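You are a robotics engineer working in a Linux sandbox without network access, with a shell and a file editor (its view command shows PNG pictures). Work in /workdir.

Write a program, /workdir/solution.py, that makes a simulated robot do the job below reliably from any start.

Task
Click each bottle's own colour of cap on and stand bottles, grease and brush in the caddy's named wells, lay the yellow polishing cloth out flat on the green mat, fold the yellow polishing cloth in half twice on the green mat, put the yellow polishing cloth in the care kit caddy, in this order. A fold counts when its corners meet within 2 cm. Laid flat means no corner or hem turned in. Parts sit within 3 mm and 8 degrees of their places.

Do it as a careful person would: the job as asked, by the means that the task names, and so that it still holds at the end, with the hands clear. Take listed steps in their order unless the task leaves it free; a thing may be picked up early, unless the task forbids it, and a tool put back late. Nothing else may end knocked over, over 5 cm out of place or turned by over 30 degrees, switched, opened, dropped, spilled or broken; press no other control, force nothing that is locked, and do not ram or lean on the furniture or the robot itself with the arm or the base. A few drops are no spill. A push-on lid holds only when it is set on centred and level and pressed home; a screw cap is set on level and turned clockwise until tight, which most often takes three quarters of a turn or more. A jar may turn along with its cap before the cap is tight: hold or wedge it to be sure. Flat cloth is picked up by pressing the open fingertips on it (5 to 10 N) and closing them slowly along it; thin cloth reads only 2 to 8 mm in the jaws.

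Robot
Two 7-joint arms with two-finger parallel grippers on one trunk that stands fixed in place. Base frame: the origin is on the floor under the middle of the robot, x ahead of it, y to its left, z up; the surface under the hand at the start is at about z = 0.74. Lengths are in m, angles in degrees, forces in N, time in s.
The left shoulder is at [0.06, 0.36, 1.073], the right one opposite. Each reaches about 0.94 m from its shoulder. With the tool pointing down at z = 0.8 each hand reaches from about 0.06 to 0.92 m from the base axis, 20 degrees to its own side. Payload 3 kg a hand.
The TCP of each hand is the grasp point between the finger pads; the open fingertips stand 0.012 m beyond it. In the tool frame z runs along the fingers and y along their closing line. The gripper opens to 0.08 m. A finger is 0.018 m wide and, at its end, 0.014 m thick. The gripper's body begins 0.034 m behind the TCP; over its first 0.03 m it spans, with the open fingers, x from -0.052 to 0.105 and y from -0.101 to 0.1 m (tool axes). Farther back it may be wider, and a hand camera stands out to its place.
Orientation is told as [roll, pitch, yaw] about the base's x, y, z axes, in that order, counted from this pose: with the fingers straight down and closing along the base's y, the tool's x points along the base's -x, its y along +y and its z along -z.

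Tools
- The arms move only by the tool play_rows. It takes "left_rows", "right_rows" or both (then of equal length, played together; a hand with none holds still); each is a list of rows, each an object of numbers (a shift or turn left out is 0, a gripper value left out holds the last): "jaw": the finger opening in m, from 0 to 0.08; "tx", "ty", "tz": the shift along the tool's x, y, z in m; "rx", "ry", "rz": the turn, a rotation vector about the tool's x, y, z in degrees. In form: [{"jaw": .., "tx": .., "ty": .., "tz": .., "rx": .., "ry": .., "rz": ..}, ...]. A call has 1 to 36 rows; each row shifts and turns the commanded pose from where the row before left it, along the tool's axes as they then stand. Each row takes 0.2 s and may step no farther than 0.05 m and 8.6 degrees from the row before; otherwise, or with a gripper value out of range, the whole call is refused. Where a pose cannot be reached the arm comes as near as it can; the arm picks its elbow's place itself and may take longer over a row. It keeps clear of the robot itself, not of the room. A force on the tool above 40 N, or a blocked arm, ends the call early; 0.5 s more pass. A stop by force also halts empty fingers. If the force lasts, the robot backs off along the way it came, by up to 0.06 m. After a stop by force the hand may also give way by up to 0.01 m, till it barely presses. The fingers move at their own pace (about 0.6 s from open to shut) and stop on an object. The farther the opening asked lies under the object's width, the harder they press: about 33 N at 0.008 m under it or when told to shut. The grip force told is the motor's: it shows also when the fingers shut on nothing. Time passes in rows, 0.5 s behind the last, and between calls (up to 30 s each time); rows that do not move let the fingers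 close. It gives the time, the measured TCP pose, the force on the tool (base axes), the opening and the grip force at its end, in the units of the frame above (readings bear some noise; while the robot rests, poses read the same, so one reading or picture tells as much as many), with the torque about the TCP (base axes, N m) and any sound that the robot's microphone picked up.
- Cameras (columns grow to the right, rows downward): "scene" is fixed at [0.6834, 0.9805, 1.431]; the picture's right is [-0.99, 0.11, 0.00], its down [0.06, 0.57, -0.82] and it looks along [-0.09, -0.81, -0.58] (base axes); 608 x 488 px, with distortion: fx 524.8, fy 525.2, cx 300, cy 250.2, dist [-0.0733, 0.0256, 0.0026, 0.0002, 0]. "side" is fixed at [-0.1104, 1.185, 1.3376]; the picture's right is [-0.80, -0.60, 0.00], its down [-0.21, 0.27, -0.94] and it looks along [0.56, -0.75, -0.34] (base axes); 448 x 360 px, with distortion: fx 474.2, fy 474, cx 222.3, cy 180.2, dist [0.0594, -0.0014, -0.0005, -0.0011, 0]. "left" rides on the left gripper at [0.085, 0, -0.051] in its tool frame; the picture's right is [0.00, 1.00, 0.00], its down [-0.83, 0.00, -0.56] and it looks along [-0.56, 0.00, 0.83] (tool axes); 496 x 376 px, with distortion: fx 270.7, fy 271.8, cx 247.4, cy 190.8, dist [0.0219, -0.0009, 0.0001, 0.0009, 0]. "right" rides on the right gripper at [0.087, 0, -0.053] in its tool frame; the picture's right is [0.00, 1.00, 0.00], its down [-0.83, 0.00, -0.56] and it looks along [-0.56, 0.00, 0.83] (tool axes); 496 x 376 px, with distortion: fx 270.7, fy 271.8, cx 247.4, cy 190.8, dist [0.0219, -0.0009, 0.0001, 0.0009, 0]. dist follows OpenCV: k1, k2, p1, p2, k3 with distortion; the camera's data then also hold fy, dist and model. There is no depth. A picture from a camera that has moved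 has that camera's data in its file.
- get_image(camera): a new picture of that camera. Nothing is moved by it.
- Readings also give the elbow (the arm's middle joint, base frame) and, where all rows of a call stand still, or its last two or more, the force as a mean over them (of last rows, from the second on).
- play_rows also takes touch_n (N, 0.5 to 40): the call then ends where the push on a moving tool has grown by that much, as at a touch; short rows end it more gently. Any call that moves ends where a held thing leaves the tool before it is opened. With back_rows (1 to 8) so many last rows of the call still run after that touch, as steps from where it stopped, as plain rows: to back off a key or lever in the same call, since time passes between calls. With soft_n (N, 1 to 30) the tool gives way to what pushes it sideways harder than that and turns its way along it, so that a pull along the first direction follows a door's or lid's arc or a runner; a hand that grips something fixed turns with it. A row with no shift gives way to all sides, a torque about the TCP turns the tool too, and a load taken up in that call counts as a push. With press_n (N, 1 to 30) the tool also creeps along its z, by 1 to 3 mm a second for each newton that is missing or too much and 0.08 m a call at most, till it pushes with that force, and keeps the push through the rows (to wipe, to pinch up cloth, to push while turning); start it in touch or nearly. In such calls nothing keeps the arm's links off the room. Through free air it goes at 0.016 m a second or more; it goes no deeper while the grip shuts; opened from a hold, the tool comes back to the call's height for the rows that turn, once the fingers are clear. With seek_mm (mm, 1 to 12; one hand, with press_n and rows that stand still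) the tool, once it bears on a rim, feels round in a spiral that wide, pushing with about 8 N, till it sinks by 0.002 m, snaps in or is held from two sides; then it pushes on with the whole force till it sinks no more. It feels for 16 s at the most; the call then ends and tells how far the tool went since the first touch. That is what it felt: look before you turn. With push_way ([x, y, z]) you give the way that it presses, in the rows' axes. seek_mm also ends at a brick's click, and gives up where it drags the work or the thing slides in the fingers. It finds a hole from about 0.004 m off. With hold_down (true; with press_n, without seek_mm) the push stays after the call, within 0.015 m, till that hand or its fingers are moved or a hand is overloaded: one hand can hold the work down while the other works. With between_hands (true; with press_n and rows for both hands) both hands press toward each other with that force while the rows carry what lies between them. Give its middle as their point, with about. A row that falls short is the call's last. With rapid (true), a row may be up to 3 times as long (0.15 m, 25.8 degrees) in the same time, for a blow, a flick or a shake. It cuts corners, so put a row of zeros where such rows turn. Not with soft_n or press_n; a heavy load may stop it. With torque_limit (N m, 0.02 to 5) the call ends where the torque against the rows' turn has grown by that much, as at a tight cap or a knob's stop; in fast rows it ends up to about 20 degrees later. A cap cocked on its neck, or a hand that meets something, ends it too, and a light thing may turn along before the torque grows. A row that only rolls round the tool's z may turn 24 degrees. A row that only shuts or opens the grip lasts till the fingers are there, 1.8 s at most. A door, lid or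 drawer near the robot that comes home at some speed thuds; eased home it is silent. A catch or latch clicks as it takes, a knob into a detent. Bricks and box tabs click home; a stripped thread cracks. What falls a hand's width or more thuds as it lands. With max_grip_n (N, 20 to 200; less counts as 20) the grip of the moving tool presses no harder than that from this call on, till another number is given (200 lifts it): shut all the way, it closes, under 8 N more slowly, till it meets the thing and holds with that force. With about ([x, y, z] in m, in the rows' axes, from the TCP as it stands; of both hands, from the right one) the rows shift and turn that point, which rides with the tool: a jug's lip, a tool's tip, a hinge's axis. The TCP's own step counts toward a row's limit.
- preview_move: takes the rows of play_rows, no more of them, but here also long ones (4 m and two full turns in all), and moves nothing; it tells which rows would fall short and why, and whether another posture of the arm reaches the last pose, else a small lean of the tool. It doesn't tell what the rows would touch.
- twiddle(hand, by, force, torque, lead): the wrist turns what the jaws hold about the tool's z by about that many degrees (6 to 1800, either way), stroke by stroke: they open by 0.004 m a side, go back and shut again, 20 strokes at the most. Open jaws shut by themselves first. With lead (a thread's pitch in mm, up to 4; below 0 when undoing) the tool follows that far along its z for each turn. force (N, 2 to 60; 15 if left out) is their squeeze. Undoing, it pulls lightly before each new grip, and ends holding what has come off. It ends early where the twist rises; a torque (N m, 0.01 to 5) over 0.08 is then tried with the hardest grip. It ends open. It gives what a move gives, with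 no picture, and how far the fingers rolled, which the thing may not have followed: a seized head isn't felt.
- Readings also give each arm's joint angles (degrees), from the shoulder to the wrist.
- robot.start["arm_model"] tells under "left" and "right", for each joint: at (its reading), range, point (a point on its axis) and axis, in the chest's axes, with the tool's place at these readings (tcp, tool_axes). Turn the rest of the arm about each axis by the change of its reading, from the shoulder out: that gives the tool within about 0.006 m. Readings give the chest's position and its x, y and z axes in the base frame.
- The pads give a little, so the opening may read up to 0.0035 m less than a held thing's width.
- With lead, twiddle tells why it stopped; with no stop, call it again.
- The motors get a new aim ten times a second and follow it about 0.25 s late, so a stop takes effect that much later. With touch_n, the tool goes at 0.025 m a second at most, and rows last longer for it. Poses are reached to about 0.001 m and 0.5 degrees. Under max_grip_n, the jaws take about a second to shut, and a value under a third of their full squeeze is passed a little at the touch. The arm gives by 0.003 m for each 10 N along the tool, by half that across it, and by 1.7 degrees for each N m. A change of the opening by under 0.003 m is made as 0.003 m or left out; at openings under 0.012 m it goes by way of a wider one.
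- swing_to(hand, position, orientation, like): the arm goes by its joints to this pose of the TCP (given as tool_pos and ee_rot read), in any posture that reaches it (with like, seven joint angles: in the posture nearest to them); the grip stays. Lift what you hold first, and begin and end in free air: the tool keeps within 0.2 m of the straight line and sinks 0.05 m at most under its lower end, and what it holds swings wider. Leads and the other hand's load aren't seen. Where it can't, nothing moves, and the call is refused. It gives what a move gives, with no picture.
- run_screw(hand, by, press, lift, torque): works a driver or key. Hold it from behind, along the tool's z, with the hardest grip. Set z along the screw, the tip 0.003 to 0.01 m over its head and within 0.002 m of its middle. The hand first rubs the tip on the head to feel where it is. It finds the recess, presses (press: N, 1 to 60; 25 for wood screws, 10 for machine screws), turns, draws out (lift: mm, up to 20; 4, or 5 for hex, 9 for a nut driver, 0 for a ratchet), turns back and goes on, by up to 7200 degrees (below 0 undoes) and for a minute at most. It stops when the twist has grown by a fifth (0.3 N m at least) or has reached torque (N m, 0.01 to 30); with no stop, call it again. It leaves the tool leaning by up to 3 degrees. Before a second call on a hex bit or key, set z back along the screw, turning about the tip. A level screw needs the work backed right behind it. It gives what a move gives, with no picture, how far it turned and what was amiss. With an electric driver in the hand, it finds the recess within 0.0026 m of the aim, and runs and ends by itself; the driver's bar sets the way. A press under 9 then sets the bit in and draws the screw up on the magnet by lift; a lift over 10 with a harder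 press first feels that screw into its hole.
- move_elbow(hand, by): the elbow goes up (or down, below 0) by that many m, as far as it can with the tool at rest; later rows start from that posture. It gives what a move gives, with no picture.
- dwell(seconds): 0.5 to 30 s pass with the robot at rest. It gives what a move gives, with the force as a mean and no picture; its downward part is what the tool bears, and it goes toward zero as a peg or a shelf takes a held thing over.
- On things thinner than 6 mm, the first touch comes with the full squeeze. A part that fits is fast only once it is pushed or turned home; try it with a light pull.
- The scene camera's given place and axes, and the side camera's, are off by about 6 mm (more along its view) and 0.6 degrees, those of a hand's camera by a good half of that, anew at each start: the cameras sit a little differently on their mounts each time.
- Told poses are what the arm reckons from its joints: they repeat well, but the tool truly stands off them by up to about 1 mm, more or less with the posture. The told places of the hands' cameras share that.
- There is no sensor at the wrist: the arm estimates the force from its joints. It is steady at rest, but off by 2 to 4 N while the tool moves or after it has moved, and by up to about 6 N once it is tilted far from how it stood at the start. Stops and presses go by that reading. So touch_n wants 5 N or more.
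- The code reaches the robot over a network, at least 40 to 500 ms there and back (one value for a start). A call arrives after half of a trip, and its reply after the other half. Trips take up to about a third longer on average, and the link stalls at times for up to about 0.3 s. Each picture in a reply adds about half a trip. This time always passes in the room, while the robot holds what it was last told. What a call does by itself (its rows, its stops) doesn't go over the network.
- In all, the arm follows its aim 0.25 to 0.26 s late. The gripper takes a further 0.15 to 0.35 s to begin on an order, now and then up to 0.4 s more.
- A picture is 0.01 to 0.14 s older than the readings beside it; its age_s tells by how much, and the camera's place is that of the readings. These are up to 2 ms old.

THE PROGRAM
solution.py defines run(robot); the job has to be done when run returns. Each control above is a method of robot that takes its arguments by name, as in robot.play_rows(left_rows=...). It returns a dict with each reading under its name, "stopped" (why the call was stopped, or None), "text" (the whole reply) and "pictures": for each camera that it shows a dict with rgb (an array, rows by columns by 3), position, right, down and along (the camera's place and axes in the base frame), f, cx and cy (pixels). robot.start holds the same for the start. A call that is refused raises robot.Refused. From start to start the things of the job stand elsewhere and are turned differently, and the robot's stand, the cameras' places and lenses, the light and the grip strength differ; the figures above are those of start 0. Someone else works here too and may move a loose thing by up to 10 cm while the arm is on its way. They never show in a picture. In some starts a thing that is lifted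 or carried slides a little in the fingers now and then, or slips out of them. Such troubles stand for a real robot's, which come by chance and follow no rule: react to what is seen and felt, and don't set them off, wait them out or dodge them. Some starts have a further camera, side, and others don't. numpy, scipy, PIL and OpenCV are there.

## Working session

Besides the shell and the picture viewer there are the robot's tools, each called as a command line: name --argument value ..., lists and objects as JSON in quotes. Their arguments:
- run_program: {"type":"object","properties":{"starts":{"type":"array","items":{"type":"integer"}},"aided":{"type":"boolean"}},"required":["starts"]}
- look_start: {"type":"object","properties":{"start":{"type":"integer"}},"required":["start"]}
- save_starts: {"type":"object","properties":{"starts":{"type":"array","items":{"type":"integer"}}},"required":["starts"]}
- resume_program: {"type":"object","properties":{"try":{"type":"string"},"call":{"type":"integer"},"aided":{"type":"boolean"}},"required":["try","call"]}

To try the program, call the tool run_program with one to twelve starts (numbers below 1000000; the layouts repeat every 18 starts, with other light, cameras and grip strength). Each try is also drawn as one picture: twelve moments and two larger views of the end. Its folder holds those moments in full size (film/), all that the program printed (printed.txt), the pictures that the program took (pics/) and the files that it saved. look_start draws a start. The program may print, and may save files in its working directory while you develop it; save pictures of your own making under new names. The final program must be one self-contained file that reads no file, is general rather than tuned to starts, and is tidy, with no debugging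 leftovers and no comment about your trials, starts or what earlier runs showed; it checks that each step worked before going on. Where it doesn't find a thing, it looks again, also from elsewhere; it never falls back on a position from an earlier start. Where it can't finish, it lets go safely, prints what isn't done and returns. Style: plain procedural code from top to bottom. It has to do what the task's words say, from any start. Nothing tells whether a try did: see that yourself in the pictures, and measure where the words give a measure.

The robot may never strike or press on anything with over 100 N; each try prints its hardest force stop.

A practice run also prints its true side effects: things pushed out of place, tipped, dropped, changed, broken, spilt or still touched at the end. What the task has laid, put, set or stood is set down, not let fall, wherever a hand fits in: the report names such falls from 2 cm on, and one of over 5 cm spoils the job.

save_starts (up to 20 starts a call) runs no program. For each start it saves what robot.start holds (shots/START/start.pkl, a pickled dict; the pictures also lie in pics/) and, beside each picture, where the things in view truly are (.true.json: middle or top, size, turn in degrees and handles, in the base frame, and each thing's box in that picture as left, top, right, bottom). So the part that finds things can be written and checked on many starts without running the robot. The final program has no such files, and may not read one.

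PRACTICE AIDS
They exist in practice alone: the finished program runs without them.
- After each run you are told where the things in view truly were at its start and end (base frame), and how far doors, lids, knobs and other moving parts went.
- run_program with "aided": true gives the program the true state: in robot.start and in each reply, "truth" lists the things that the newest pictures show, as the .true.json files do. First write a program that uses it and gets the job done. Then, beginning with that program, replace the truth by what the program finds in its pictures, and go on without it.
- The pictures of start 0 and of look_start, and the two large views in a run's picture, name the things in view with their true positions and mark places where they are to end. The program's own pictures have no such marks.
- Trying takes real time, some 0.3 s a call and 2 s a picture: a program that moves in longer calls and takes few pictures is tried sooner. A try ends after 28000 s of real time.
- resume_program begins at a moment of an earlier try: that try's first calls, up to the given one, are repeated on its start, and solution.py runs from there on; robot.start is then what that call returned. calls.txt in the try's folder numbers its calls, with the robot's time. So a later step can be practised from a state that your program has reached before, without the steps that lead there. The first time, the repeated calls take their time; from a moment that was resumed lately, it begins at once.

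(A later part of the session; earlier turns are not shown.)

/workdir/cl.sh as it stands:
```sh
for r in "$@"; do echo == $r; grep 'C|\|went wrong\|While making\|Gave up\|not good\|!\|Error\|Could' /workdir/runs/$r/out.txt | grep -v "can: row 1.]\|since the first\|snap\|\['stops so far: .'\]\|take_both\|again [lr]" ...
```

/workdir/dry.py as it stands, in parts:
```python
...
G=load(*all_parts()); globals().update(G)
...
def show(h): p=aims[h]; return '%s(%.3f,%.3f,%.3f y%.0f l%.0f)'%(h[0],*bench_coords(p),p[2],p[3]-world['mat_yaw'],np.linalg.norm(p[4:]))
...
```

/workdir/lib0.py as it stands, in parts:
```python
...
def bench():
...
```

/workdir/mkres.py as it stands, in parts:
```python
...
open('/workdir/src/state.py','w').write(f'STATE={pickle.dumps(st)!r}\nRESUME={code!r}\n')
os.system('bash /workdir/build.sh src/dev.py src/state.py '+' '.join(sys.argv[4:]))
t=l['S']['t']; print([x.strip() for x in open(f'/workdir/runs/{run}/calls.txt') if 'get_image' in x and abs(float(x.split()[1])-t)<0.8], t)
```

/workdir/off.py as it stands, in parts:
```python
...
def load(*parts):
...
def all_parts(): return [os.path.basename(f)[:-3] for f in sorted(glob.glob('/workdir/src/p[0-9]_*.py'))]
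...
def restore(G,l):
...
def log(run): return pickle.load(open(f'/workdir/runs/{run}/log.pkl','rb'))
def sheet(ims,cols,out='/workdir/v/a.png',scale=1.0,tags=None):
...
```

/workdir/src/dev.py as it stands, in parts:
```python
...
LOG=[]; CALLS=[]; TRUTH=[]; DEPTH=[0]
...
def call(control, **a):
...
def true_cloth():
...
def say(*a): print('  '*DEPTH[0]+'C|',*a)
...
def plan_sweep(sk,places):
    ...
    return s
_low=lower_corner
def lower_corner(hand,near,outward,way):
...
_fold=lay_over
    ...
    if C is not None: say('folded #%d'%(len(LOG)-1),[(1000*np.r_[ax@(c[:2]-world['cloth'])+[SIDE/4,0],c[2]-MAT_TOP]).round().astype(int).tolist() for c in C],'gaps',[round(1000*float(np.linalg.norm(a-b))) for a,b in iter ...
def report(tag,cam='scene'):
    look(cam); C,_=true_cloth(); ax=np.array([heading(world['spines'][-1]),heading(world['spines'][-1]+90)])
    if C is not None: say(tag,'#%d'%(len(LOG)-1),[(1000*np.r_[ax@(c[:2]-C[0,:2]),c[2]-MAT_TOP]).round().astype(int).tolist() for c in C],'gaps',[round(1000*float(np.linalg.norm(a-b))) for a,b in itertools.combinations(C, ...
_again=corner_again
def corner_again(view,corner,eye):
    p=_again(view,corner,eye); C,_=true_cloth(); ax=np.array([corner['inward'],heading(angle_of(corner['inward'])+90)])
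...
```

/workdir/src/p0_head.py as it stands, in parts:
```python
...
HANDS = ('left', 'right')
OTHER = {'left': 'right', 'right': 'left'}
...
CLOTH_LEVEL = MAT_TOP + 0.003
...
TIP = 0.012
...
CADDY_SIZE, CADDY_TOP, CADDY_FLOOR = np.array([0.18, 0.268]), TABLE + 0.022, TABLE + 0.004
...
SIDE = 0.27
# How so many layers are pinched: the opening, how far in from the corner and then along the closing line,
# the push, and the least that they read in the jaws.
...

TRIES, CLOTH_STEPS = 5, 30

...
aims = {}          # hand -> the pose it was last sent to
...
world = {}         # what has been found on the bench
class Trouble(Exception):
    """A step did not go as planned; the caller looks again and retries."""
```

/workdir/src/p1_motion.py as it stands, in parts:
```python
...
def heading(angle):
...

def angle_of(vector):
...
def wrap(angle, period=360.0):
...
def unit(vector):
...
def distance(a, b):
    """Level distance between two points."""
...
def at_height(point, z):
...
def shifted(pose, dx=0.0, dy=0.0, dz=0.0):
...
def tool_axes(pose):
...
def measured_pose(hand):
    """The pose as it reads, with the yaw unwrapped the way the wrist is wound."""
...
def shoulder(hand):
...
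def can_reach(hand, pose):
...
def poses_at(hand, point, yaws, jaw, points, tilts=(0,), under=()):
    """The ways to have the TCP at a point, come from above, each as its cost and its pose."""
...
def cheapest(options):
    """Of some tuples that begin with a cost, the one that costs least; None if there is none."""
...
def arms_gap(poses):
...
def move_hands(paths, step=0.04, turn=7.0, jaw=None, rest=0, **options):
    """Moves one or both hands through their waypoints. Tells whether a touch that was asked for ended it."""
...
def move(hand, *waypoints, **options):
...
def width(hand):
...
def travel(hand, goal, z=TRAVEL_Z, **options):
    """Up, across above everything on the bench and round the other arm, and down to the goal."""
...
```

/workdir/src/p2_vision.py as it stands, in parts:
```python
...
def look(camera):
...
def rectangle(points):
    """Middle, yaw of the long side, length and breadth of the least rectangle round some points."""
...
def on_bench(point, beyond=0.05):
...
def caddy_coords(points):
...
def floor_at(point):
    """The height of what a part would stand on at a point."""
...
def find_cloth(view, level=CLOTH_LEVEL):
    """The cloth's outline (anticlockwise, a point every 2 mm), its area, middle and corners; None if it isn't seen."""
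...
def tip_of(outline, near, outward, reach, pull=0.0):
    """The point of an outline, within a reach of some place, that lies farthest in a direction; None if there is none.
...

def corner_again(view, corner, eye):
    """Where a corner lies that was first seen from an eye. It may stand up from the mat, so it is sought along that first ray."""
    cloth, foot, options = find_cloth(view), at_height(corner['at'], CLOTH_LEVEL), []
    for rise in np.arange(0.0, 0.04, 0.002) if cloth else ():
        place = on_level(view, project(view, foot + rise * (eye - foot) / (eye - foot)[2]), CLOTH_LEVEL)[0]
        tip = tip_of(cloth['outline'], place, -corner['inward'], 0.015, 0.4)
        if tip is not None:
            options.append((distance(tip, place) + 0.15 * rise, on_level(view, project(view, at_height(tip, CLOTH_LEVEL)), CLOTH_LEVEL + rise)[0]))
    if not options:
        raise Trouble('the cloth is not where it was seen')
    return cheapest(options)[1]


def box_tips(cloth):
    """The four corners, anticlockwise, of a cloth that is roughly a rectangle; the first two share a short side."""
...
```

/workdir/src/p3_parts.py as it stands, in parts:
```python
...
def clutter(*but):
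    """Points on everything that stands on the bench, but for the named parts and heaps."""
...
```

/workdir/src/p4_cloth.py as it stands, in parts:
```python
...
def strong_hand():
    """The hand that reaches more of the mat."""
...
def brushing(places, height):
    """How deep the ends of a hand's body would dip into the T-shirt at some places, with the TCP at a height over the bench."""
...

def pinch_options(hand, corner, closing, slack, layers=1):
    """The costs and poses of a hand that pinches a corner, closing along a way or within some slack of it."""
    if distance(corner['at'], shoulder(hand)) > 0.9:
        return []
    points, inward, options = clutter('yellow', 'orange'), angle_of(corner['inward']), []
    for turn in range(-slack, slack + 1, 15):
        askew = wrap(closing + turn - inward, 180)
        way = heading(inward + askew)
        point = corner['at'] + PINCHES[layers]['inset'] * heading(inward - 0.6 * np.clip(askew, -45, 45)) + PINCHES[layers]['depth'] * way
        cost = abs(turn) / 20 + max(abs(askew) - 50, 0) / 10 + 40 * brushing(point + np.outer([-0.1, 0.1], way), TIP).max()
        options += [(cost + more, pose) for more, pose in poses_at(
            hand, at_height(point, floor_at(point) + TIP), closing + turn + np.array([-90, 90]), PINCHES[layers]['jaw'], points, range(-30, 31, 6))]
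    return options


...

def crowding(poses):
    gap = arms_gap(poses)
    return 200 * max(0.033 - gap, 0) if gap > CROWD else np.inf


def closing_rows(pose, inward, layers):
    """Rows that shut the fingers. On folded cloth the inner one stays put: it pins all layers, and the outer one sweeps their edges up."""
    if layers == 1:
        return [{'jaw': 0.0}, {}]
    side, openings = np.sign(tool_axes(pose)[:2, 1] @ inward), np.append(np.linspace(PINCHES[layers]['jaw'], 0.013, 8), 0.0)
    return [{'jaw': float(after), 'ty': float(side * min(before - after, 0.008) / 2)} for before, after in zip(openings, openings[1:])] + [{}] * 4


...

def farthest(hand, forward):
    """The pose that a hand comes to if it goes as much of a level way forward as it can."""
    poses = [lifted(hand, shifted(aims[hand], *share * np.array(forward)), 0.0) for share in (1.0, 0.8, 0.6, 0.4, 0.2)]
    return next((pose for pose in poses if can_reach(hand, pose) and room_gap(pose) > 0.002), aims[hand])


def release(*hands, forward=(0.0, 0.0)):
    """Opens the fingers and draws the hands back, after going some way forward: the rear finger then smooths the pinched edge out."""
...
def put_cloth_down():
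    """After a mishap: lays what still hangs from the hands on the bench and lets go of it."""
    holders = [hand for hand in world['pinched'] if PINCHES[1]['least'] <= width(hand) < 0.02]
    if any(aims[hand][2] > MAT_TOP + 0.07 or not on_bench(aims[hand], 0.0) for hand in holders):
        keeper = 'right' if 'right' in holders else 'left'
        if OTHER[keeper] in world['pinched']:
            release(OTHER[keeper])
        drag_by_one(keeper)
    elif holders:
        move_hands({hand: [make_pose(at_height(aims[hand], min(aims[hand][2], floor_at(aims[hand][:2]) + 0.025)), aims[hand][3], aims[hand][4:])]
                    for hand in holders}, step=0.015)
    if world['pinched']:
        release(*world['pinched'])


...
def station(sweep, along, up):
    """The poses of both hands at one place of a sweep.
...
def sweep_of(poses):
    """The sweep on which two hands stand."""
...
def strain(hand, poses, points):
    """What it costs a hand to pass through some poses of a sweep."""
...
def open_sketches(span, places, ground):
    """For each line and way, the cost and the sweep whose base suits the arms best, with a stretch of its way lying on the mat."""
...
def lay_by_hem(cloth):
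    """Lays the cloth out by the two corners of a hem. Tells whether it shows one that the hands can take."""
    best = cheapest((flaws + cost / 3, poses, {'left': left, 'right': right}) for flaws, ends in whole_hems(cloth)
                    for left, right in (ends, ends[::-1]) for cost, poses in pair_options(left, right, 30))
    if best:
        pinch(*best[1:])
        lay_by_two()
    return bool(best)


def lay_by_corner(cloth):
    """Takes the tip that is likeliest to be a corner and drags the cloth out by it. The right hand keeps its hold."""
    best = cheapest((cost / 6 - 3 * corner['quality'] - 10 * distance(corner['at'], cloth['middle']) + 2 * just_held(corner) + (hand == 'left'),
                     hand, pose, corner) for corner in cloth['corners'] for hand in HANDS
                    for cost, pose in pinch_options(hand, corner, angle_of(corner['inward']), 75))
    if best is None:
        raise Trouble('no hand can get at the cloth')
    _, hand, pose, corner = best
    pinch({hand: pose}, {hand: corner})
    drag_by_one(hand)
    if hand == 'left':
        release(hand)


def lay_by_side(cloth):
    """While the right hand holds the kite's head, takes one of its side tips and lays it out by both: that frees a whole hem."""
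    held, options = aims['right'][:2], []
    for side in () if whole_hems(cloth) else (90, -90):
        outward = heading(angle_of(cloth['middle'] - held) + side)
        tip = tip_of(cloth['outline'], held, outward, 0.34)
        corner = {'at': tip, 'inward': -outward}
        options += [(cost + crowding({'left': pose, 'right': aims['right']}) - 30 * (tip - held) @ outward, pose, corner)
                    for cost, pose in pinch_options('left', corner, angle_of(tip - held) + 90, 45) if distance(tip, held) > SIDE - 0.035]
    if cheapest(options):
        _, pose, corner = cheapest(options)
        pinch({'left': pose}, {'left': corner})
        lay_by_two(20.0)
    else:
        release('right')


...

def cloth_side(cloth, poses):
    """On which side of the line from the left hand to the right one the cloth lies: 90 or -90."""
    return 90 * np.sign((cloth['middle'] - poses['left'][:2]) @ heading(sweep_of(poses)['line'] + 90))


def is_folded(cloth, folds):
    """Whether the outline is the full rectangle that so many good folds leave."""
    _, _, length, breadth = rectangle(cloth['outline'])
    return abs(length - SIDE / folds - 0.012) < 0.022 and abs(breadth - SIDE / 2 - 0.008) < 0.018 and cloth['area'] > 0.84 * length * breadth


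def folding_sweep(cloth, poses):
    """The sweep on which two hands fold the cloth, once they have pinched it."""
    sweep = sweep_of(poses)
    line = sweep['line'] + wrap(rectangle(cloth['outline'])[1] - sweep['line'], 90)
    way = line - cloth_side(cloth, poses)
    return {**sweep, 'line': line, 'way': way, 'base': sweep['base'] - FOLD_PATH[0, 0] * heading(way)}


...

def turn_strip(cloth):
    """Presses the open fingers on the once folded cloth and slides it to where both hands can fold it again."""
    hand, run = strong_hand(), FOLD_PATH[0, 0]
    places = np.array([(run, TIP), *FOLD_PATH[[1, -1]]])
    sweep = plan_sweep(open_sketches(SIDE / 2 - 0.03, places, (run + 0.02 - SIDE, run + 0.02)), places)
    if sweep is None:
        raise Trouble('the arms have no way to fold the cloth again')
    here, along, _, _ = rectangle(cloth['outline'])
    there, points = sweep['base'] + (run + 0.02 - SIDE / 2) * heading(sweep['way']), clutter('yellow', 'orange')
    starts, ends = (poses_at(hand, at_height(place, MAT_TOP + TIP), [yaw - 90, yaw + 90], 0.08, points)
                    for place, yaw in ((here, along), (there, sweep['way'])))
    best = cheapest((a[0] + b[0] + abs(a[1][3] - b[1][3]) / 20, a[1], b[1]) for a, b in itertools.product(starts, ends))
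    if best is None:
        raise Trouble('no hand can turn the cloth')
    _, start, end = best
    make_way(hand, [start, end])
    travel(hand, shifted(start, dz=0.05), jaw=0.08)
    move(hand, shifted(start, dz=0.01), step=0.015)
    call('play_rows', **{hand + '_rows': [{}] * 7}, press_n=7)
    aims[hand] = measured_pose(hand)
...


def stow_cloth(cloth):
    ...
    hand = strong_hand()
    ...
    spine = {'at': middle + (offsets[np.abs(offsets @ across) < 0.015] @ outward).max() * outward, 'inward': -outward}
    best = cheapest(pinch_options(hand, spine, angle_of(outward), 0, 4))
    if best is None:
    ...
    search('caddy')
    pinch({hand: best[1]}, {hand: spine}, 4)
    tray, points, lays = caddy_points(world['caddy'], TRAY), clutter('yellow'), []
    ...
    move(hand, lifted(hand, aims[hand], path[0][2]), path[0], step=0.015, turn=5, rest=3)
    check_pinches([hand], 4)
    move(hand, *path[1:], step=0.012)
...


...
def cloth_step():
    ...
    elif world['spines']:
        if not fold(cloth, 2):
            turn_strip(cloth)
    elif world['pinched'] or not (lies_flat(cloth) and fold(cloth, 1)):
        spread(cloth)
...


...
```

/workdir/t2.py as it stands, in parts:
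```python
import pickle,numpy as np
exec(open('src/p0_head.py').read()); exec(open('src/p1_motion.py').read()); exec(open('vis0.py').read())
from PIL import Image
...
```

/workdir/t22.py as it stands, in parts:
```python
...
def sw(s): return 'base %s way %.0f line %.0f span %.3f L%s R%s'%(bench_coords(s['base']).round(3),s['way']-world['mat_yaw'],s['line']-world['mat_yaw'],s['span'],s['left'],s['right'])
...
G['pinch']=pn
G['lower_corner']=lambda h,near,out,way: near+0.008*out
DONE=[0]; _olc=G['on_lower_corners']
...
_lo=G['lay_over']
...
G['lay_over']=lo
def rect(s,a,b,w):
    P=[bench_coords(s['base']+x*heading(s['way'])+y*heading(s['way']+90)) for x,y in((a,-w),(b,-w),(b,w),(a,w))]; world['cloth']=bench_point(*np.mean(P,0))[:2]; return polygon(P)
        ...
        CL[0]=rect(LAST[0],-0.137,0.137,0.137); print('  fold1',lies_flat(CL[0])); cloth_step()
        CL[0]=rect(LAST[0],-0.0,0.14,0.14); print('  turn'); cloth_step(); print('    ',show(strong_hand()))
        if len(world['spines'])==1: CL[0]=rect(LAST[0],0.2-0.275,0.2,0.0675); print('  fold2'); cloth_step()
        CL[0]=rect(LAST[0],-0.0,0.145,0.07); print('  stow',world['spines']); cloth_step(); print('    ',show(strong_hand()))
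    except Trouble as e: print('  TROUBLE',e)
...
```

View /workdir/v/a.png

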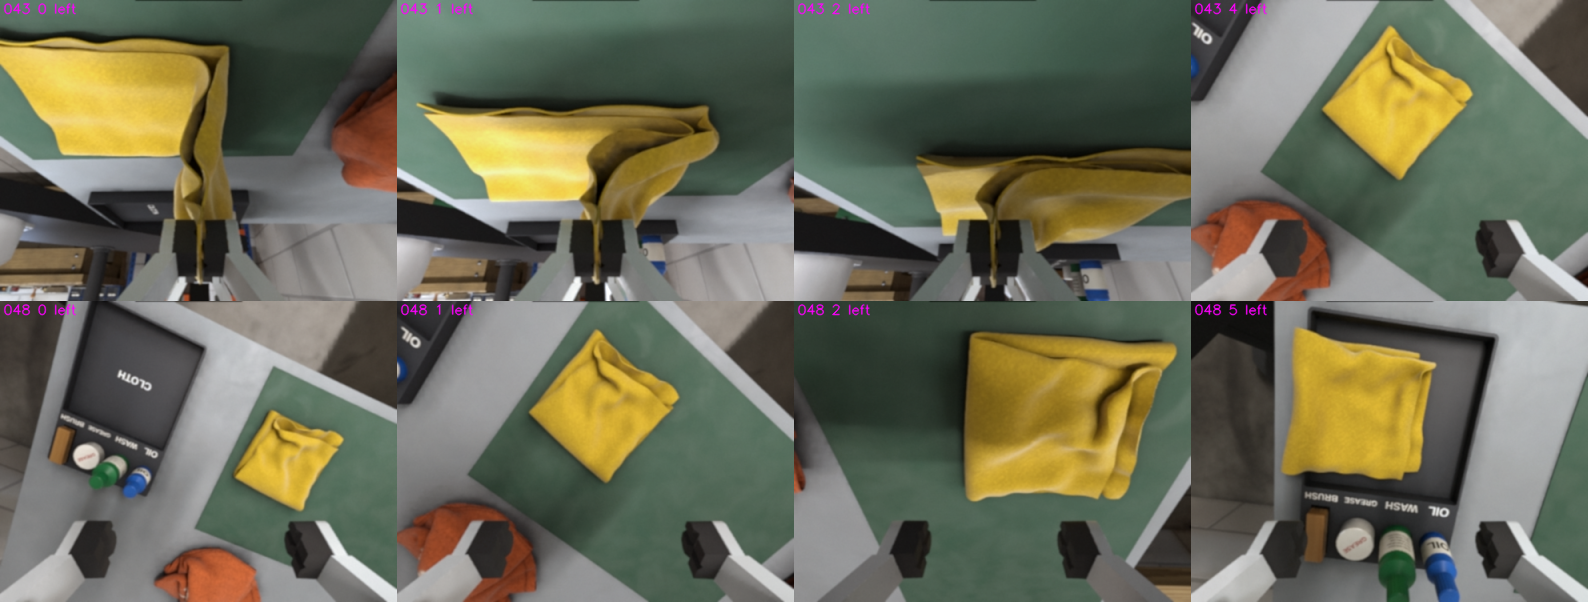

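```bash
cd /workdir; rm -rf src_bak6; cp -r src src_bak6; python3 - <<'E'
import re
p='src/p0_head.py'; s=open(p).read()
a=s.index("# How so many layers are pinched"); b=s.index("TRIES, CLOTH_STEPS")
s=s[:a]+'''# How the cloth is pinched: at a corner, along the line of its first and second fold, and by its last fold. For each the opening,
# how far in from the cloth's edge and then along the closing line, the push, and the least that it reads in the jaws.
PINCHES = {'corner': {'jaw': 0.038, 'inset': 0.0105, 'depth': 0.019, 'press': 8, 'least': 0.001},
           'single': {'jaw': 0.044, 'inset': 0.012, 'depth': 0.0, 'press': 8, 'least': 0.001},
           'double': {'jaw': 0.05, 'inset': 0.015, 'depth': 0.0, 'press': 14, 'least': 0.001},
           'spine': {'jaw': 0.06, 'inset': 0.028, 'depth': 0.0, 'press': 10, 'least': 0.002}}
# The ways of the hands, as pairs of how far along and how high. They lay the cloth out about 0: from in front of
# the bench by one hand or by two, or else from over the bench. Then they fold it along a line at 0, and stow it about 0.
KITE_PATH = np.array([(-0.22, 0.42), (-0.23, 0.3), (-0.23, 0.12), (-0.16, 0.05), (0.14, 0.028)])
EDGE_PATH = np.array([(-0.22, 0.29), (-0.22, 0.12), (-0.16, 0.05), (0.08, 0.035), (0.11, 0.02)])
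OPEN_PATH = np.array([(-0.2, 0.3), (-0.2, 0.265), (-0.12, 0.24), (-0.04, 0.19), (0.04, 0.11), (0.09, 0.04), (0.11, 0.02)])
FOLD_PATH = np.array([(0.0, 0.06), (-0.03, 0.165), (-0.11, 0.16), (-0.035, 0.11), (0.025, 0.075), (0.04, 0.025)])
STOW_PATH = ((-0.09, 0.2), (-0.09, 0.15), (0.01, 0.05), (0.025, 0.03))
CROWD = 0.01

'''+s[b:]
open(p,'w').write(s)
p='src/p4_cloth.py'; s=open(p).read()
def sub(a,b,new):
    global s
    i=s.index(a); j=s.index(b,i); s=s[:i]+new+s[j:]
sub("def pinch_options","def crowding",'''def pinch_options(hand, spot, closing, slack, kind):
    """The costs and poses of a hand that pinches a spot on the cloth's edge, closing along a way or within some slack of it."""
    if distance(spot['at'], shoulder(hand)) > 0.9:
        return []
    points, inward, options = clutter('yellow', 'orange'), angle_of(spot['inward']), []
    for turn in range(-slack, slack + 1, 15):
        askew = wrap(closing + turn - inward, 180)
        way, bias = heading(inward + askew), np.clip(askew, -45, 45) * (kind == 'corner')
        point = spot['at'] + PINCHES[kind]['inset'] * heading(inward - 0.5 * bias) + PINCHES[kind]['depth'] * way
        cost = abs(turn) / 20 + max(abs(askew) - 50, 0) / 10 + 40 * brushing(point + np.outer([-0.1, 0.1], way), TIP).max()
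        if all(on_bare_bench(place) for place in point + np.outer([-0.5, 0, 0.5], PINCHES[kind]['jaw'] * way)):
            options += [(cost + more, pose) for more, pose in poses_at(
                hand, at_height(point, floor_at(point) + TIP), closing + turn + np.array([-90, 90]), PINCHES[kind]['jaw'], points, range(-30, 31, 6))]
    return options


def on_bare_bench(place):
    """Whether a fingertip at a place has the bench under it, and can't catch the caddy."""
    return on_bench(place, 0.006) and (np.abs(caddy_coords(place)) > CADDY_SIZE / 2 + 0.016).any()


def pair_options(left, right, slack, kind):
    """The costs and poses of both hands pinching a spot each, their pads in one line and their cameras best outside."""
    line, options = unit(right['at'] - left['at']), []
    for hand, spot, inward in zip(HANDS, (left, right), (line, -line)):
        own = [(cost + 1.5 * (heading(pose[3]) @ inward < 0), pose) for cost, pose in pinch_options(hand, spot, angle_of(line) + 90, slack, kind)]
        options.append(sorted(own, key=lambda option: option[0])[:12 if slack else None])
    pairs = [(a[0] + b[0] + crowding(poses), poses) for a, b in itertools.product(*options) for poses in [{'left': a[1], 'right': b[1]}]]
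    return sorted((pair for pair in pairs if np.isfinite(pair[0])), key=lambda pair: pair[0])[:30]


''')
sub("def closing_rows","def farthest",'''def closing_rows(pose, inward, kind):
    """Rows that shut the fingers. At the last fold the inner one stays put: it pins all layers, and the outer one sweeps them up."""
    if kind != 'spine':
        return [{'jaw': 0.0}, {}]
    side, openings = np.sign(tool_axes(pose)[:2, 1] @ inward), np.append(np.linspace(PINCHES[kind]['jaw'], 0.013, 8), 0.0)
    return [{'jaw': float(after), 'ty': float(side * min(before - after, 0.008) / 2)} for before, after in zip(openings, openings[1:])] + [{}] * 4


def pinch(poses, spots, kind):
    """Brings one or both hands over their spots, looks again where those lie, presses on them and shuts the fingers."""
    starts = {}
    for hand in sorted(poses, key=lambda hand: hand == strong_hand()):
        pose, spot = poses[hand], spots[hand]
        above = shifted(pose, dz=0.1)
        aside = shifted(above, *0.07 * unit((pose - aims[OTHER[hand]])[:2]))
        travel(hand, aside if world['pinched'] and can_reach(hand, aside) else above, jaw=PINCHES[kind]['jaw'])
        world['pinched'].add(hand)
        move(hand, above)
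        shift = spot_again(look(hand), spot, world['eye']) - spot['at']
        pose = shifted(pose, *(shift if kind == 'corner' else shift @ spot['inward'] * spot['inward']))
        starts[hand] = shifted(pose, *-0.012 * tool_axes(pose)[:, 2])
    move_hands({hand: [shifted(pose, dz=0.03)] for hand, pose in starts.items()}, step=0.015)
    move_hands({hand: [pose] for hand, pose in starts.items()}, step=0.005, touch_n=12)
    rows = {hand + '_rows': [{}] * 7 + closing_rows(poses[hand], spots[hand]['inward'], kind) for hand in poses}
    stopped = call('play_rows', **rows, press_n=PINCHES[kind]['press'], max_grip_n=20)['stopped']
    aims.update({hand: measured_pose(hand) for hand in poses})
    if stopped:
        raise Trouble(stopped)
    check_pinches(poses)
    move_hands({hand: [shifted(aims[hand], dz=0.04)] for hand in poses}, step=0.02, rest=1)
    check_pinches(poses, kind)


def check_pinches(hands=HANDS, kind='corner'):
    if any(width(hand) < PINCHES[kind]['least'] for hand in hands):
        raise Trouble('the fingers do not hold the cloth')


''')
s=s.replace("PINCHES[1]['least']","PINCHES['corner']['least']")
s=s.replace("pair_options(left, right, 30))","pair_options(left, right, 30, 'corner'))").replace("        pinch(*best[1:])\n","        pinch(*best[1:], 'corner')\n")
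s=s.replace("angle_of(corner['inward']), 75))","angle_of(corner['inward']), 75, 'corner'))").replace("pinch({hand: pose}, {hand: corner})","pinch({hand: pose}, {hand: corner}, 'corner')")
s=s.replace("angle_of(tip - held) + 90, 45)","angle_of(tip - held) + 90, 45, 'corner')").replace("pinch({'left': pose}, {'left': corner})","pinch({'left': pose}, {'left': corner}, 'corner')")
s=s.replace("angle_of(outward), 0, 4))","angle_of(outward), 0, 'spine'))").replace("{hand: spine}, 4)","{hand: spine}, 'spine')").replace("check_pinches([hand], 4)","check_pinches([hand], 'spine')")
sub("def cloth_side","def is_folded","")
sub("def folding_sweep","def turn_strip",'''def side_middles(cloth):
    """The middles of the cloth's four sides; the first and the third lie on the short ones."""
    tips, middles = [tip['at'] for tip in box_tips(cloth)], []
    for a, b in zip(tips, np.roll(tips, -1, axis=0)):
        inward = heading(angle_of(b - a) + 90)
        middles.append({'at': tip_of(cloth['outline'], (a + b) / 2, -inward, 0.04, 2.0), 'inward': inward})
    return middles


def folding_sweep(poses, side):
    """The sweep on which two hands lay the cloth down to one side, once they have pinched it."""
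    sweep = sweep_of(poses)
    return {**sweep, 'way': sweep['line'] + side, 'span': sweep['span'] + 0.002}


def folding_cost(sweep, points):
    stations = [station(sweep, *place) for place in FOLD_PATH[[2, -1]]]
    return sum(strain(hand, [poses[hand] for poses in stations], points) for hand in HANDS) + max(map(crowding, stations))


def fold(cloth, kind):
    """Lifts the cloth by its middle line, so that both halves hang together, and lays it down. Tells whether the hands can do that."""
    points, middles = clutter('yellow', 'orange'), side_middles(cloth)
    best = cheapest((cost + folding_cost(folding_sweep(poses, side), points), side, poses, {'left': middles[k], 'right': middles[k - 2]})
                    for k in (range(4) if kind == 'single' else (1, 3))
                    for cost, poses in pair_options(middles[k], middles[k - 2], 0, kind) for side in (90, -90))
    if best:
        pinch(*best[2:], kind)
        lay_folded(folding_sweep(aims, best[1]))
    return bool(best)


def lay_folded(sweep):
    follow([station(sweep, *place) for place in FOLD_PATH[:3]], step=0.012, rest=3)
    follow([station(sweep, *place) for place in FOLD_PATH[3:]], step=0.01)
    release(*HANDS, forward=0.025 * heading(sweep['way']))
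    world['cloth'], world['spines'] = sweep['base'], world['spines'] + [sweep['way']]


''')
sub("    hand, run = strong_hand(), FOLD_PATH","    starts, ends = (poses_at",'''    hand, places = strong_hand(), np.array([(0.0, TIP), *FOLD_PATH[[2, -1]]])
    sweep = plan_sweep(open_sketches(SIDE / 2 - 0.025, places, (-SIDE / 2, SIDE / 2)), places)
    if sweep is None:
        raise Trouble('the arms have no way to fold the cloth again')
    here, along, _, _ = rectangle(cloth['outline'])
    there, points = sweep['base'], clutter('yellow', 'orange')
''')
s=s.replace("fold(cloth, 2)","fold(cloth, 'double')").replace("fold(cloth, 1)","fold(cloth, 'single')")
open(p,'w').write(s)
p='src/p2_vision.py'; s=open(p).read()
s=s.replace('''def corner_again(view, corner, eye):
    """Where a corner lies that was first seen from an eye. It may stand up from the mat, so it is sought along that first ray."""
    cloth, foot, options = find_cloth(view), at_height(corner['at'], CLOTH_LEVEL), []''','''def spot_again(view, spot, eye):
    """Where a spot on the cloth's edge lies that was first seen from an eye. It may stand up, so it is sought along that first ray."""
    cloth, foot, options = find_cloth(view), at_height(spot['at'], CLOTH_LEVEL), []''').replace("place, -corner['inward'], 0.015, 0.4)","place, -spot['inward'], 0.015, 0.4)")
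open(p,'w').write(s)
p='src/dev.py'; s=open(p).read()
sub("_low=lower_corner","def report",'''_fold=lay_folded
_follow=follow
def follow(st,**o):
    _follow(st,**o)
    if o.get('rest')==3 or o.get('step')==0.01:
        if PICS: [look(h) for h in HANDS]
        look('scene'); C,_=true_cloth(); sw=sweep_of(aims); ax=np.array([heading(WAY[0]),heading(WAY[0]+90)])
        if C is not None: say('hang' if o.get('rest') else 'down','#%d'%(len(LOG)-1),'w',[round(1000*width(h),1) for h in HANDS],[(1000*np.r_[ax@(c[:2]-sw['base']),c[2]-aims['left'][2]]).round().astype(int).tolist() for c in C])
WAY=[0]; PICS=False
def lay_folded(sweep):
    WAY[0]=sweep['way']; _fold(sweep); report('folded')
''')
s=s.replace("_again=corner_again\ndef corner_again","_again=spot_again\ndef spot_again")
open(p,'w').write(s)
s=open('dry.py').read().replace('corner_again','spot_again'); open('dry.py','w').write(s)
s=open('t22.py').read()
sub("G['lower_corner']","def rect",'''_lo=G['lay_folded']
def lo(s): LAST[0]=s; _lo(s); print('     fold',sw(LAST[0]),'gap %.3f'%min(arms_gap(station(s,*p)) for p in FOLD_PATH),show('left'),show('right'))
G['lay_folded']=lo
''')
s=s.replace("rect(LAST[0],-0.0,0.14,0.14)","rect(LAST[0],-0.07,0.07,0.14)").replace("rect(LAST[0],0.2-0.275,0.2,0.0675)","rect(LAST[0],-0.14,0.14,0.07)").replace("rect(LAST[0],-0.0,0.145,0.07)","rect(LAST[0],-0.07,0.075,0.07)")
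open('t22.py','w').write(s)
E
bash build.sh src/dev.py; python3 t22.py BCE 2>&1 | cut -c1-200
```

```text
== B
     pinch ['r(-0.407,-0.228,0.794 y13 l0)']
  laid l(-0.106,0.543,1.100 y15 l0) r(-0.200,-0.140,0.770 y15 l1) ['right']
     pinch ['l(-0.264,0.129,0.794 y-71 l0)']
     plan base [-0.078  0.047] way -90 line -160 span 0.276 L[0. 0.] R[180.   0.] gap 0.035 lean [0, 15] 0.5s
  side l(0.051,-0.056,0.900 y-160 l0) r(-0.208,-0.150,0.900 y20 l0) []
     pinch ['l(0.055,0.139,0.797 y-180 l6)', 'r(-0.199,0.139,0.797 y-0 l12)']
     plan base [-0.081  0.   ] way -90 line -180 span 0.253 L[ 0. 24.] R[180.   0.] gap 0.012 lean [24, 15] 0.6s
     ['lay_by_two', 'follow'] ['left', 'right'] arms 0.002 room 0.060 over 0.000 l(0.045,0.220,1.032 y-180 l24) r(-0.208,0.220,1.032 y0 l15)
  hem True
     pinch ['l(0.046,0.114,0.797 y-180 l12)', 'r(-0.209,0.114,0.797 y-0 l6)']
     plan base [-0.08  0.  ] way -90 line -180 span 0.255 L[ 0. 24.] R[180.   0.] gap 0.013 lean [24, 15] 0.6s
     ['lay_by_two', 'follow'] ['left', 'right'] arms 0.004 room 0.069 over 0.000 l(0.047,0.220,1.032 y-180 l24) r(-0.208,0.220,1.032 y0 l15)
  relay True
  fold1 True
     pinch ['l(0.045,-0.001,0.797 y-180 l6)', 'r(-0.206,-0.001,0.797 y0 l6)']
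     fold base [-0.08  -0.001] way -270 line -180 span 0.252 L[2.84217094e-14 6.00000000e+00] R[180.   6.] gap 0.032 l(0.051,0.064,0.900 y-180 l6) r(-0.212,0.064,0.900 y0 l6)
  turn
     plan base [-0.122  0.012] way -260 line -170 span 0.110 L[ 0. 18.] R[180.  18.] gap 0.033 lean [18, 18] 1.6s
     l(-0.122,0.012,0.814 y-170 l0)
  fold2
     pinch ['l(-0.067,0.022,0.798 y-170 l18)', 'r(-0.177,0.002,0.798 y10 l18)']
     fold base [-0.122  0.012] way -260 line -170 span 0.113 L[7.10542736e-14 1.80000000e+01] R[180.  18.] gap 0.036 l(-0.062,0.089,0.900 y-170 l18) r(-0.204,0.063,0.900 y10 l18)
  stow [np.float64(-305.0), np.float64(-215.00000000000009)]
     pinch ['l(-0.130,0.058,0.796 y10 l0)']
     l(-0.418,0.077,0.900 y-0 l0)
  time 7.6
== C
     pinch ['r(-0.407,-0.228,0.794 y13 l0)']
  laid l(-0.155,0.543,1.100 y15 l0) r(-0.250,-0.140,0.770 y180 l1) ['right']
     pinch ['l(-0.160,0.121,0.796 y-115 l0)']
     plan base [-0.078  0.047] way -90 line -160 span 0.276 L[0. 0.] R[180.   0.] gap 0.067 lean [0, 29] 0.5s
  side l(0.051,-0.056,0.900 y-160 l0) r(-0.221,-0.149,0.900 y20 l15) []
     pinch ['l(0.054,0.139,0.796 y-180 l0)', 'r(-0.199,0.139,0.799 y180 l30)']
     plan base [-0.081  0.   ] way -90 line -180 span 0.254 L[0. 6.] R[360.   0.] gap 0.030 lean [6, 29] 0.7s
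  hem True
     pinch ['l(0.046,0.114,0.796 y-180 l0)', 'r(-0.209,0.114,0.798 y180 l24)']
     plan base [-0.08  0.  ] way -90 line -180 span 0.255 L[0. 6.] R[360.   0.] gap 0.030 lean [6, 29] 0.7s
  relay True
  fold1 True
     pinch ['l(0.045,-0.001,0.796 y-180 l0)', 'r(-0.206,0.001,0.798 y-0 l18)']
     fold base [-0.081  0.   ] way -270 line -180 span 0.253 L[0.04004752 0.        ] R[180.04004752  17.9999956 ] gap 0.047 l(0.046,0.064,0.900 y-180 l0) r(-0.222,0.066,0.900 y-0 l18)
  turn
     plan base [-0.146 -0.018] way -270 line -180 span 0.110 L[ 0. 18.] R[180.   0.] gap 0.012 lean [18, 18] 1.5s
     l(-0.146,-0.018,0.814 y-0 l0)
  fold2
     pinch ['l(-0.090,-0.018,0.798 y-180 l24)', 'r(-0.202,-0.018,0.798 y-0 l18)']
     fold base [-0.146 -0.018] way -270 line -180 span 0.113 L[5.68434189e-14 2.40000000e+01] R[180.  18.] gap 0.029 l(-0.069,0.047,0.900 y-180 l24) r(-0.218,0.047,0.900 y0 l18)
  stow [np.float64(-134.99999787575084), np.float64(-225.00000000000006)]
     pinch ['l(-0.146,0.029,0.796 y0 l0)']
     l(-0.418,0.077,0.900 y0 l0)
  time 7.3
== E
     pinch ['r(-0.404,-0.226,0.794 y28 l0)']
  laid l(-0.410,0.542,1.100 y0 l0) r(-0.160,-0.140,0.770 y15 l0) ['right']
     pinch ['l(-0.237,0.125,0.794 y-68 l0)']
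     no plan
     plan base [-0.074  0.006] way -0 line -90 span 0.276 L[0. 0.] R[0. 0.] gap 0.108 lean [23, 0] 1.3s
  side l(0.025,0.154,0.900 y-90 l26) r(0.074,-0.132,0.900 y-90 l2) []
     pinch ['l(0.010,0.142,0.798 y-60 l18)', 'r(0.015,-0.122,0.796 y90 l0)']
     no plan
     plan base [-0.074  0.012] way -0 line -90 span 0.264 L[ 0. 12.] R[180.   0.] gap 0.156 lean [25, 0] 1.3s
  hem True
     pinch ['l(-0.188,0.139,0.796 y-90 l0)', 'r(-0.188,-0.115,0.796 y90 l0)']
     no plan
     plan base [-0.074  0.018] way -0 line -90 span 0.255 L[0. 0.] R[180.   0.] gap 0.105 lean [22, 0] 1.3s
  relay True
  fold1 True
     pinch ['l(-0.073,0.143,0.796 y-90 l0)', 'r(-0.075,-0.107,0.796 y90 l0)']
     fold base [-0.074  0.018] way -0 line -90 span 0.252 L[0.04014652 0.        ] R[180.04014652   0.        ] gap 0.102 l(-0.014,0.147,0.900 y-90 l8) r(-0.010,-0.109,0.900 y90 l0)
  turn
     plan base [-0.074  0.09 ] way -0 line -90 span 0.110 L[ 0. 18.] R[180.   6.] gap 0.035 lean [18, 6] 1.6s
     r(-0.074,0.090,0.814 y90 l0)
  fold2
     pinch ['l(-0.074,0.145,0.797 y-90 l12)', 'r(-0.074,0.035,0.797 y90 l12)']
     fold base [-0.074  0.09 ] way 0 line -90 span 0.113 L[ 0. 12.] R[180.  12.] gap 0.038 l(-0.010,0.157,0.900 y-90 l13) r(-0.009,0.023,0.900 y90 l12)
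  stow [np.float64(89.99999467725337), np.float64(0.0)]
     pinch ['r(-0.027,0.090,0.796 y90 l0)']
     r(-0.418,0.076,0.900 y180 l0)
  time 11.0
```

```bash
cd /workdir; python3 mkres.py 054_start19 53 'globals()["PICS"]=True
for i in range(3): cloth_step()
see_cloth(0.3)'
```

```text
['223 435.8 s get_image'] 435.7
```

resume_program --try "054_start19" --call 223 --aided true

```text
start 19: the program ran to its end; ended at 566 s after 72 calls; force stops 0; side effects: none; picture: runs/055_start19/film.png
truly, at the start (base frame, m): oil bottle middle [0.608, 0.11, 0.784], turned -133.0 degrees; wash bottle middle [0.654, 0.0, 0.789], turned 94.0 degrees; grease tub middle [0.544, 0.149, 0.759], turned -122.0 degrees; chain brush middle [0.477, 0.229, 0.758], turned -60.0 degrees; bottle cap middle [0.408, 0.288, 0.75], turned -146.0 degrees; bottle cap middle [0.438, 0.323, 0.75], turned 42.0 degrees; yellow polishing cloth middle [0.632, -0.114, 0.755], its own corners [[0.617, -0.138, 0.741], [0.556, -0.068, 0.741], [0.617, -0.172, 0.759], [0.7, -0.228, 0.741]], 28% lying open; green mat top [0.709, 0.38, 0.742], turned 135.0 degrees; care kit caddy top [0.377, 0.121, 0.744], turned -135.0 degrees; care kit caddy middle [0.408, 0.09, 0.751], turned -135.0 degrees; orange t-shirt middle [0.799, 0.089, 0.762], its own corners (two of the hem, then the upper outer ends) [[0.818, 0.141, 0.743], [0.8, 0.082, 0.742], [0.732, 0.11, 0.741], [0.911, 0.039, 0.741]], the middle of its top edge [0.792, 0.032, 0.742], 22% lying open
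truly, at the end (base frame, m): oil bottle middle [0.523, 0.07, 0.788], turned -131.0 degrees; wash bottle middle [0.493, 0.04, 0.793], turned 109.0 degrees; grease tub middle [0.461, 0.006, 0.763], turned -164.0 degrees; chain brush middle [0.429, -0.026, 0.762], turned -134.0 degrees; bottle cap middle [0.523, 0.07, 0.826], turned -171.0 degrees; bottle cap middle [0.493, 0.04, 0.836], turned 56.0 degrees; yellow polishing cloth middle [0.62, 0.307, 0.748], its own corners [[0.684, 0.239, 0.744], [0.614, 0.206, 0.744], [0.622, 0.222, 0.743], [0.683, 0.241, 0.743]], 29% lying open; green mat top [0.709, 0.38, 0.742], turned 135.0 degrees; care kit caddy top [0.377, 0.121, 0.744], turned -135.0 degrees; orange t-shirt middle [0.799, 0.089, 0.762], its own corners (two of the hem, then the upper outer ends) [[0.818, 0.141, 0.743], [0.8, 0.082, 0.742], [0.732, 0.11, 0.741], [0.911, 0.039, 0.741]], the middle of its top edge [0.792, 0.032, 0.742], 22% lying open; care kit caddy middle [0.408, 0.09, 0.751], turned -135.0 degrees
```

```bash
cd /workdir; r=$(ls runs | tail -1); W=200 bash cl.sh $r
```

```text
== 055_start19
see #1 t440 open 1.00 area 1.06 281x280 sides [272 276 276 274] off [2, 1, 1, 3] z [5 4 1 8] FLAT
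pinch #4 l w2.6  r w2.6 
hang #7 w [2.6, 2.6] [[0, -139, -138], [-5, -139, -139], [2, 136, -136], [15, 137, -135]]
down #10 w [2.6, 2.6] [[-105, -138, -24], [-111, -135, -16], [-105, 137, -23], [-97, 140, -24]]
folded #11 [[0, 0, 1], [-7, 3, 8], [0, 275, 2], [8, 277, 1]] gaps [10, 275, 277, 272, 274, 8]
see #12 t492 open 0.50 area 0.54 288x143 gaps [10, 275, 277, 272, 274, 8]
turn_strip
sweep span 0.110 base [-0.12  0.01] way -260 line -170 L[ 0 18] R[180  18] gap 0.033
see #13 t513 open 0.51 area 0.54 286x143 gaps [10, 274, 277, 271, 275, 7]
pinch #16 l w4.4  r w11.1 
hang #19 w [4.4, 11.1] [[22, 26, -159], [-18, 79, -119], [19, 62, -135], [28, 25, -159]]
down #22 w [4.4, 11.1] [[-137, 22, -22], [-110, 78, -24], [-88, 67, -24], [-131, 21, -24]]
folded #23 [[0, 0, 2], [41, 66, 2], [43, 48, 1], [2, -1, 1]] gaps [77, 64, 2, 18, 77, 64]
see #24 t566 open 0.29 area 0.31 173x169 gaps [77, 64, 2, 18, 77, 64]
```

```bash
cd /workdir; cat > t41.py <<'E'
# hand pictures of a run: t41.py RUN a b cols scale
from off import *
import sys
G=load(*all_parts()); globals().update(G)
ims=[];tags=[]
for spec in sys.argv[1].split('+'):
    run,ks=spec.split(':'); run=[r for r in os.listdir('runs') if r.startswith(run)][-1]; L=log(run)
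    for k in map(int,ks.split(',')):
        v=restore(G,L[k]); ims.append(v['rgb']); tags.append('%s %d %s'%(run[:3],k%len(L),L[k]['cam']))
sheet(ims,int(sys.argv[2]),tags=tags,scale=float(sys.argv[3]))
E
python3 t41.py 055:5,6,8,9,12,13,14,15,17,18,20,24 4 0.8
```

```text
(no output)
```

View /workdir/v/a.png

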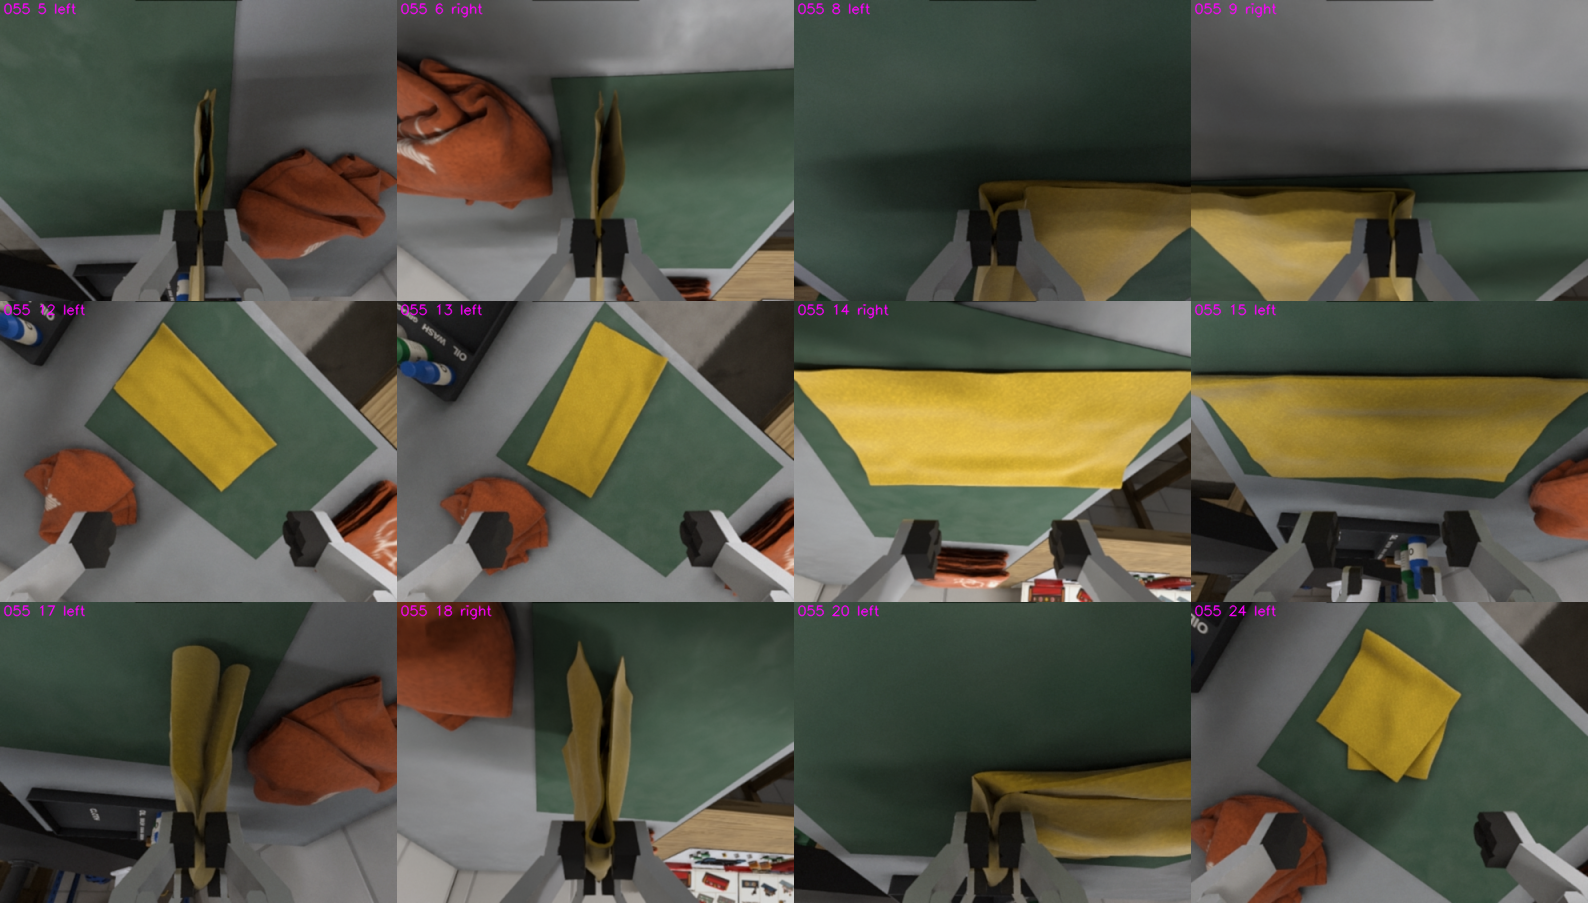

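```bash
cd /workdir; python3 - <<'E'
from off import *
import collections
R=collections.defaultdict(list)
for run in [r for r in os.listdir('runs') if r[:3] in('054','055')]:
    for c in pickle.load(open(f'runs/{run}/calls.pkl','rb')):
        if c['a'].get('press_n') and 'pinch' in c['by']:
            for h in('left','right'):
                if h+'_rows' in c['a']:
                    R[int(round(np.linalg.norm(c['aims'][h][4:])/6)*6)].append(round(1000*(c['S'][h+'_tool_pos'][2]-0.742),1))
for k in sorted(R): print(k,len(R[k]),np.percentile(R[k],[10,50,90]).round(1),'box %.1f'%(12*np.cos(np.radians(k))+9*np.sin(np.radians(k))))
G=load(*all_parts()); globals().update(G)
L=log('055_start19'); ims=[]
for k,box in((14,(130,260,250,376)),(18,(190,250,310,376)),(17,(190,250,310,376)),(8,(190,210,310,376))):
    v=restore(G,L[k]); x0,y0,x1,y1=box; ims.append(cv2.resize(v['rgb'][y0:y1,x0:x1]*1.5,None,fx=3.2,fy=3.2,interpolation=cv2.INTER_CUBIC))
sheet(ims,4)
E
```

```text
0 104 [11.7 13.7 14.9] box 12.0
6 40 [12.8 14.4 14.9] box 12.9
12 20 [14.8 15.4 15.7] box 13.6
18 13 [14.  15.6 16.3] box 14.2
24 3 [14.5 14.9 16. ] box 14.6
30 3 [14.8 16.4 16.6] box 14.9
```

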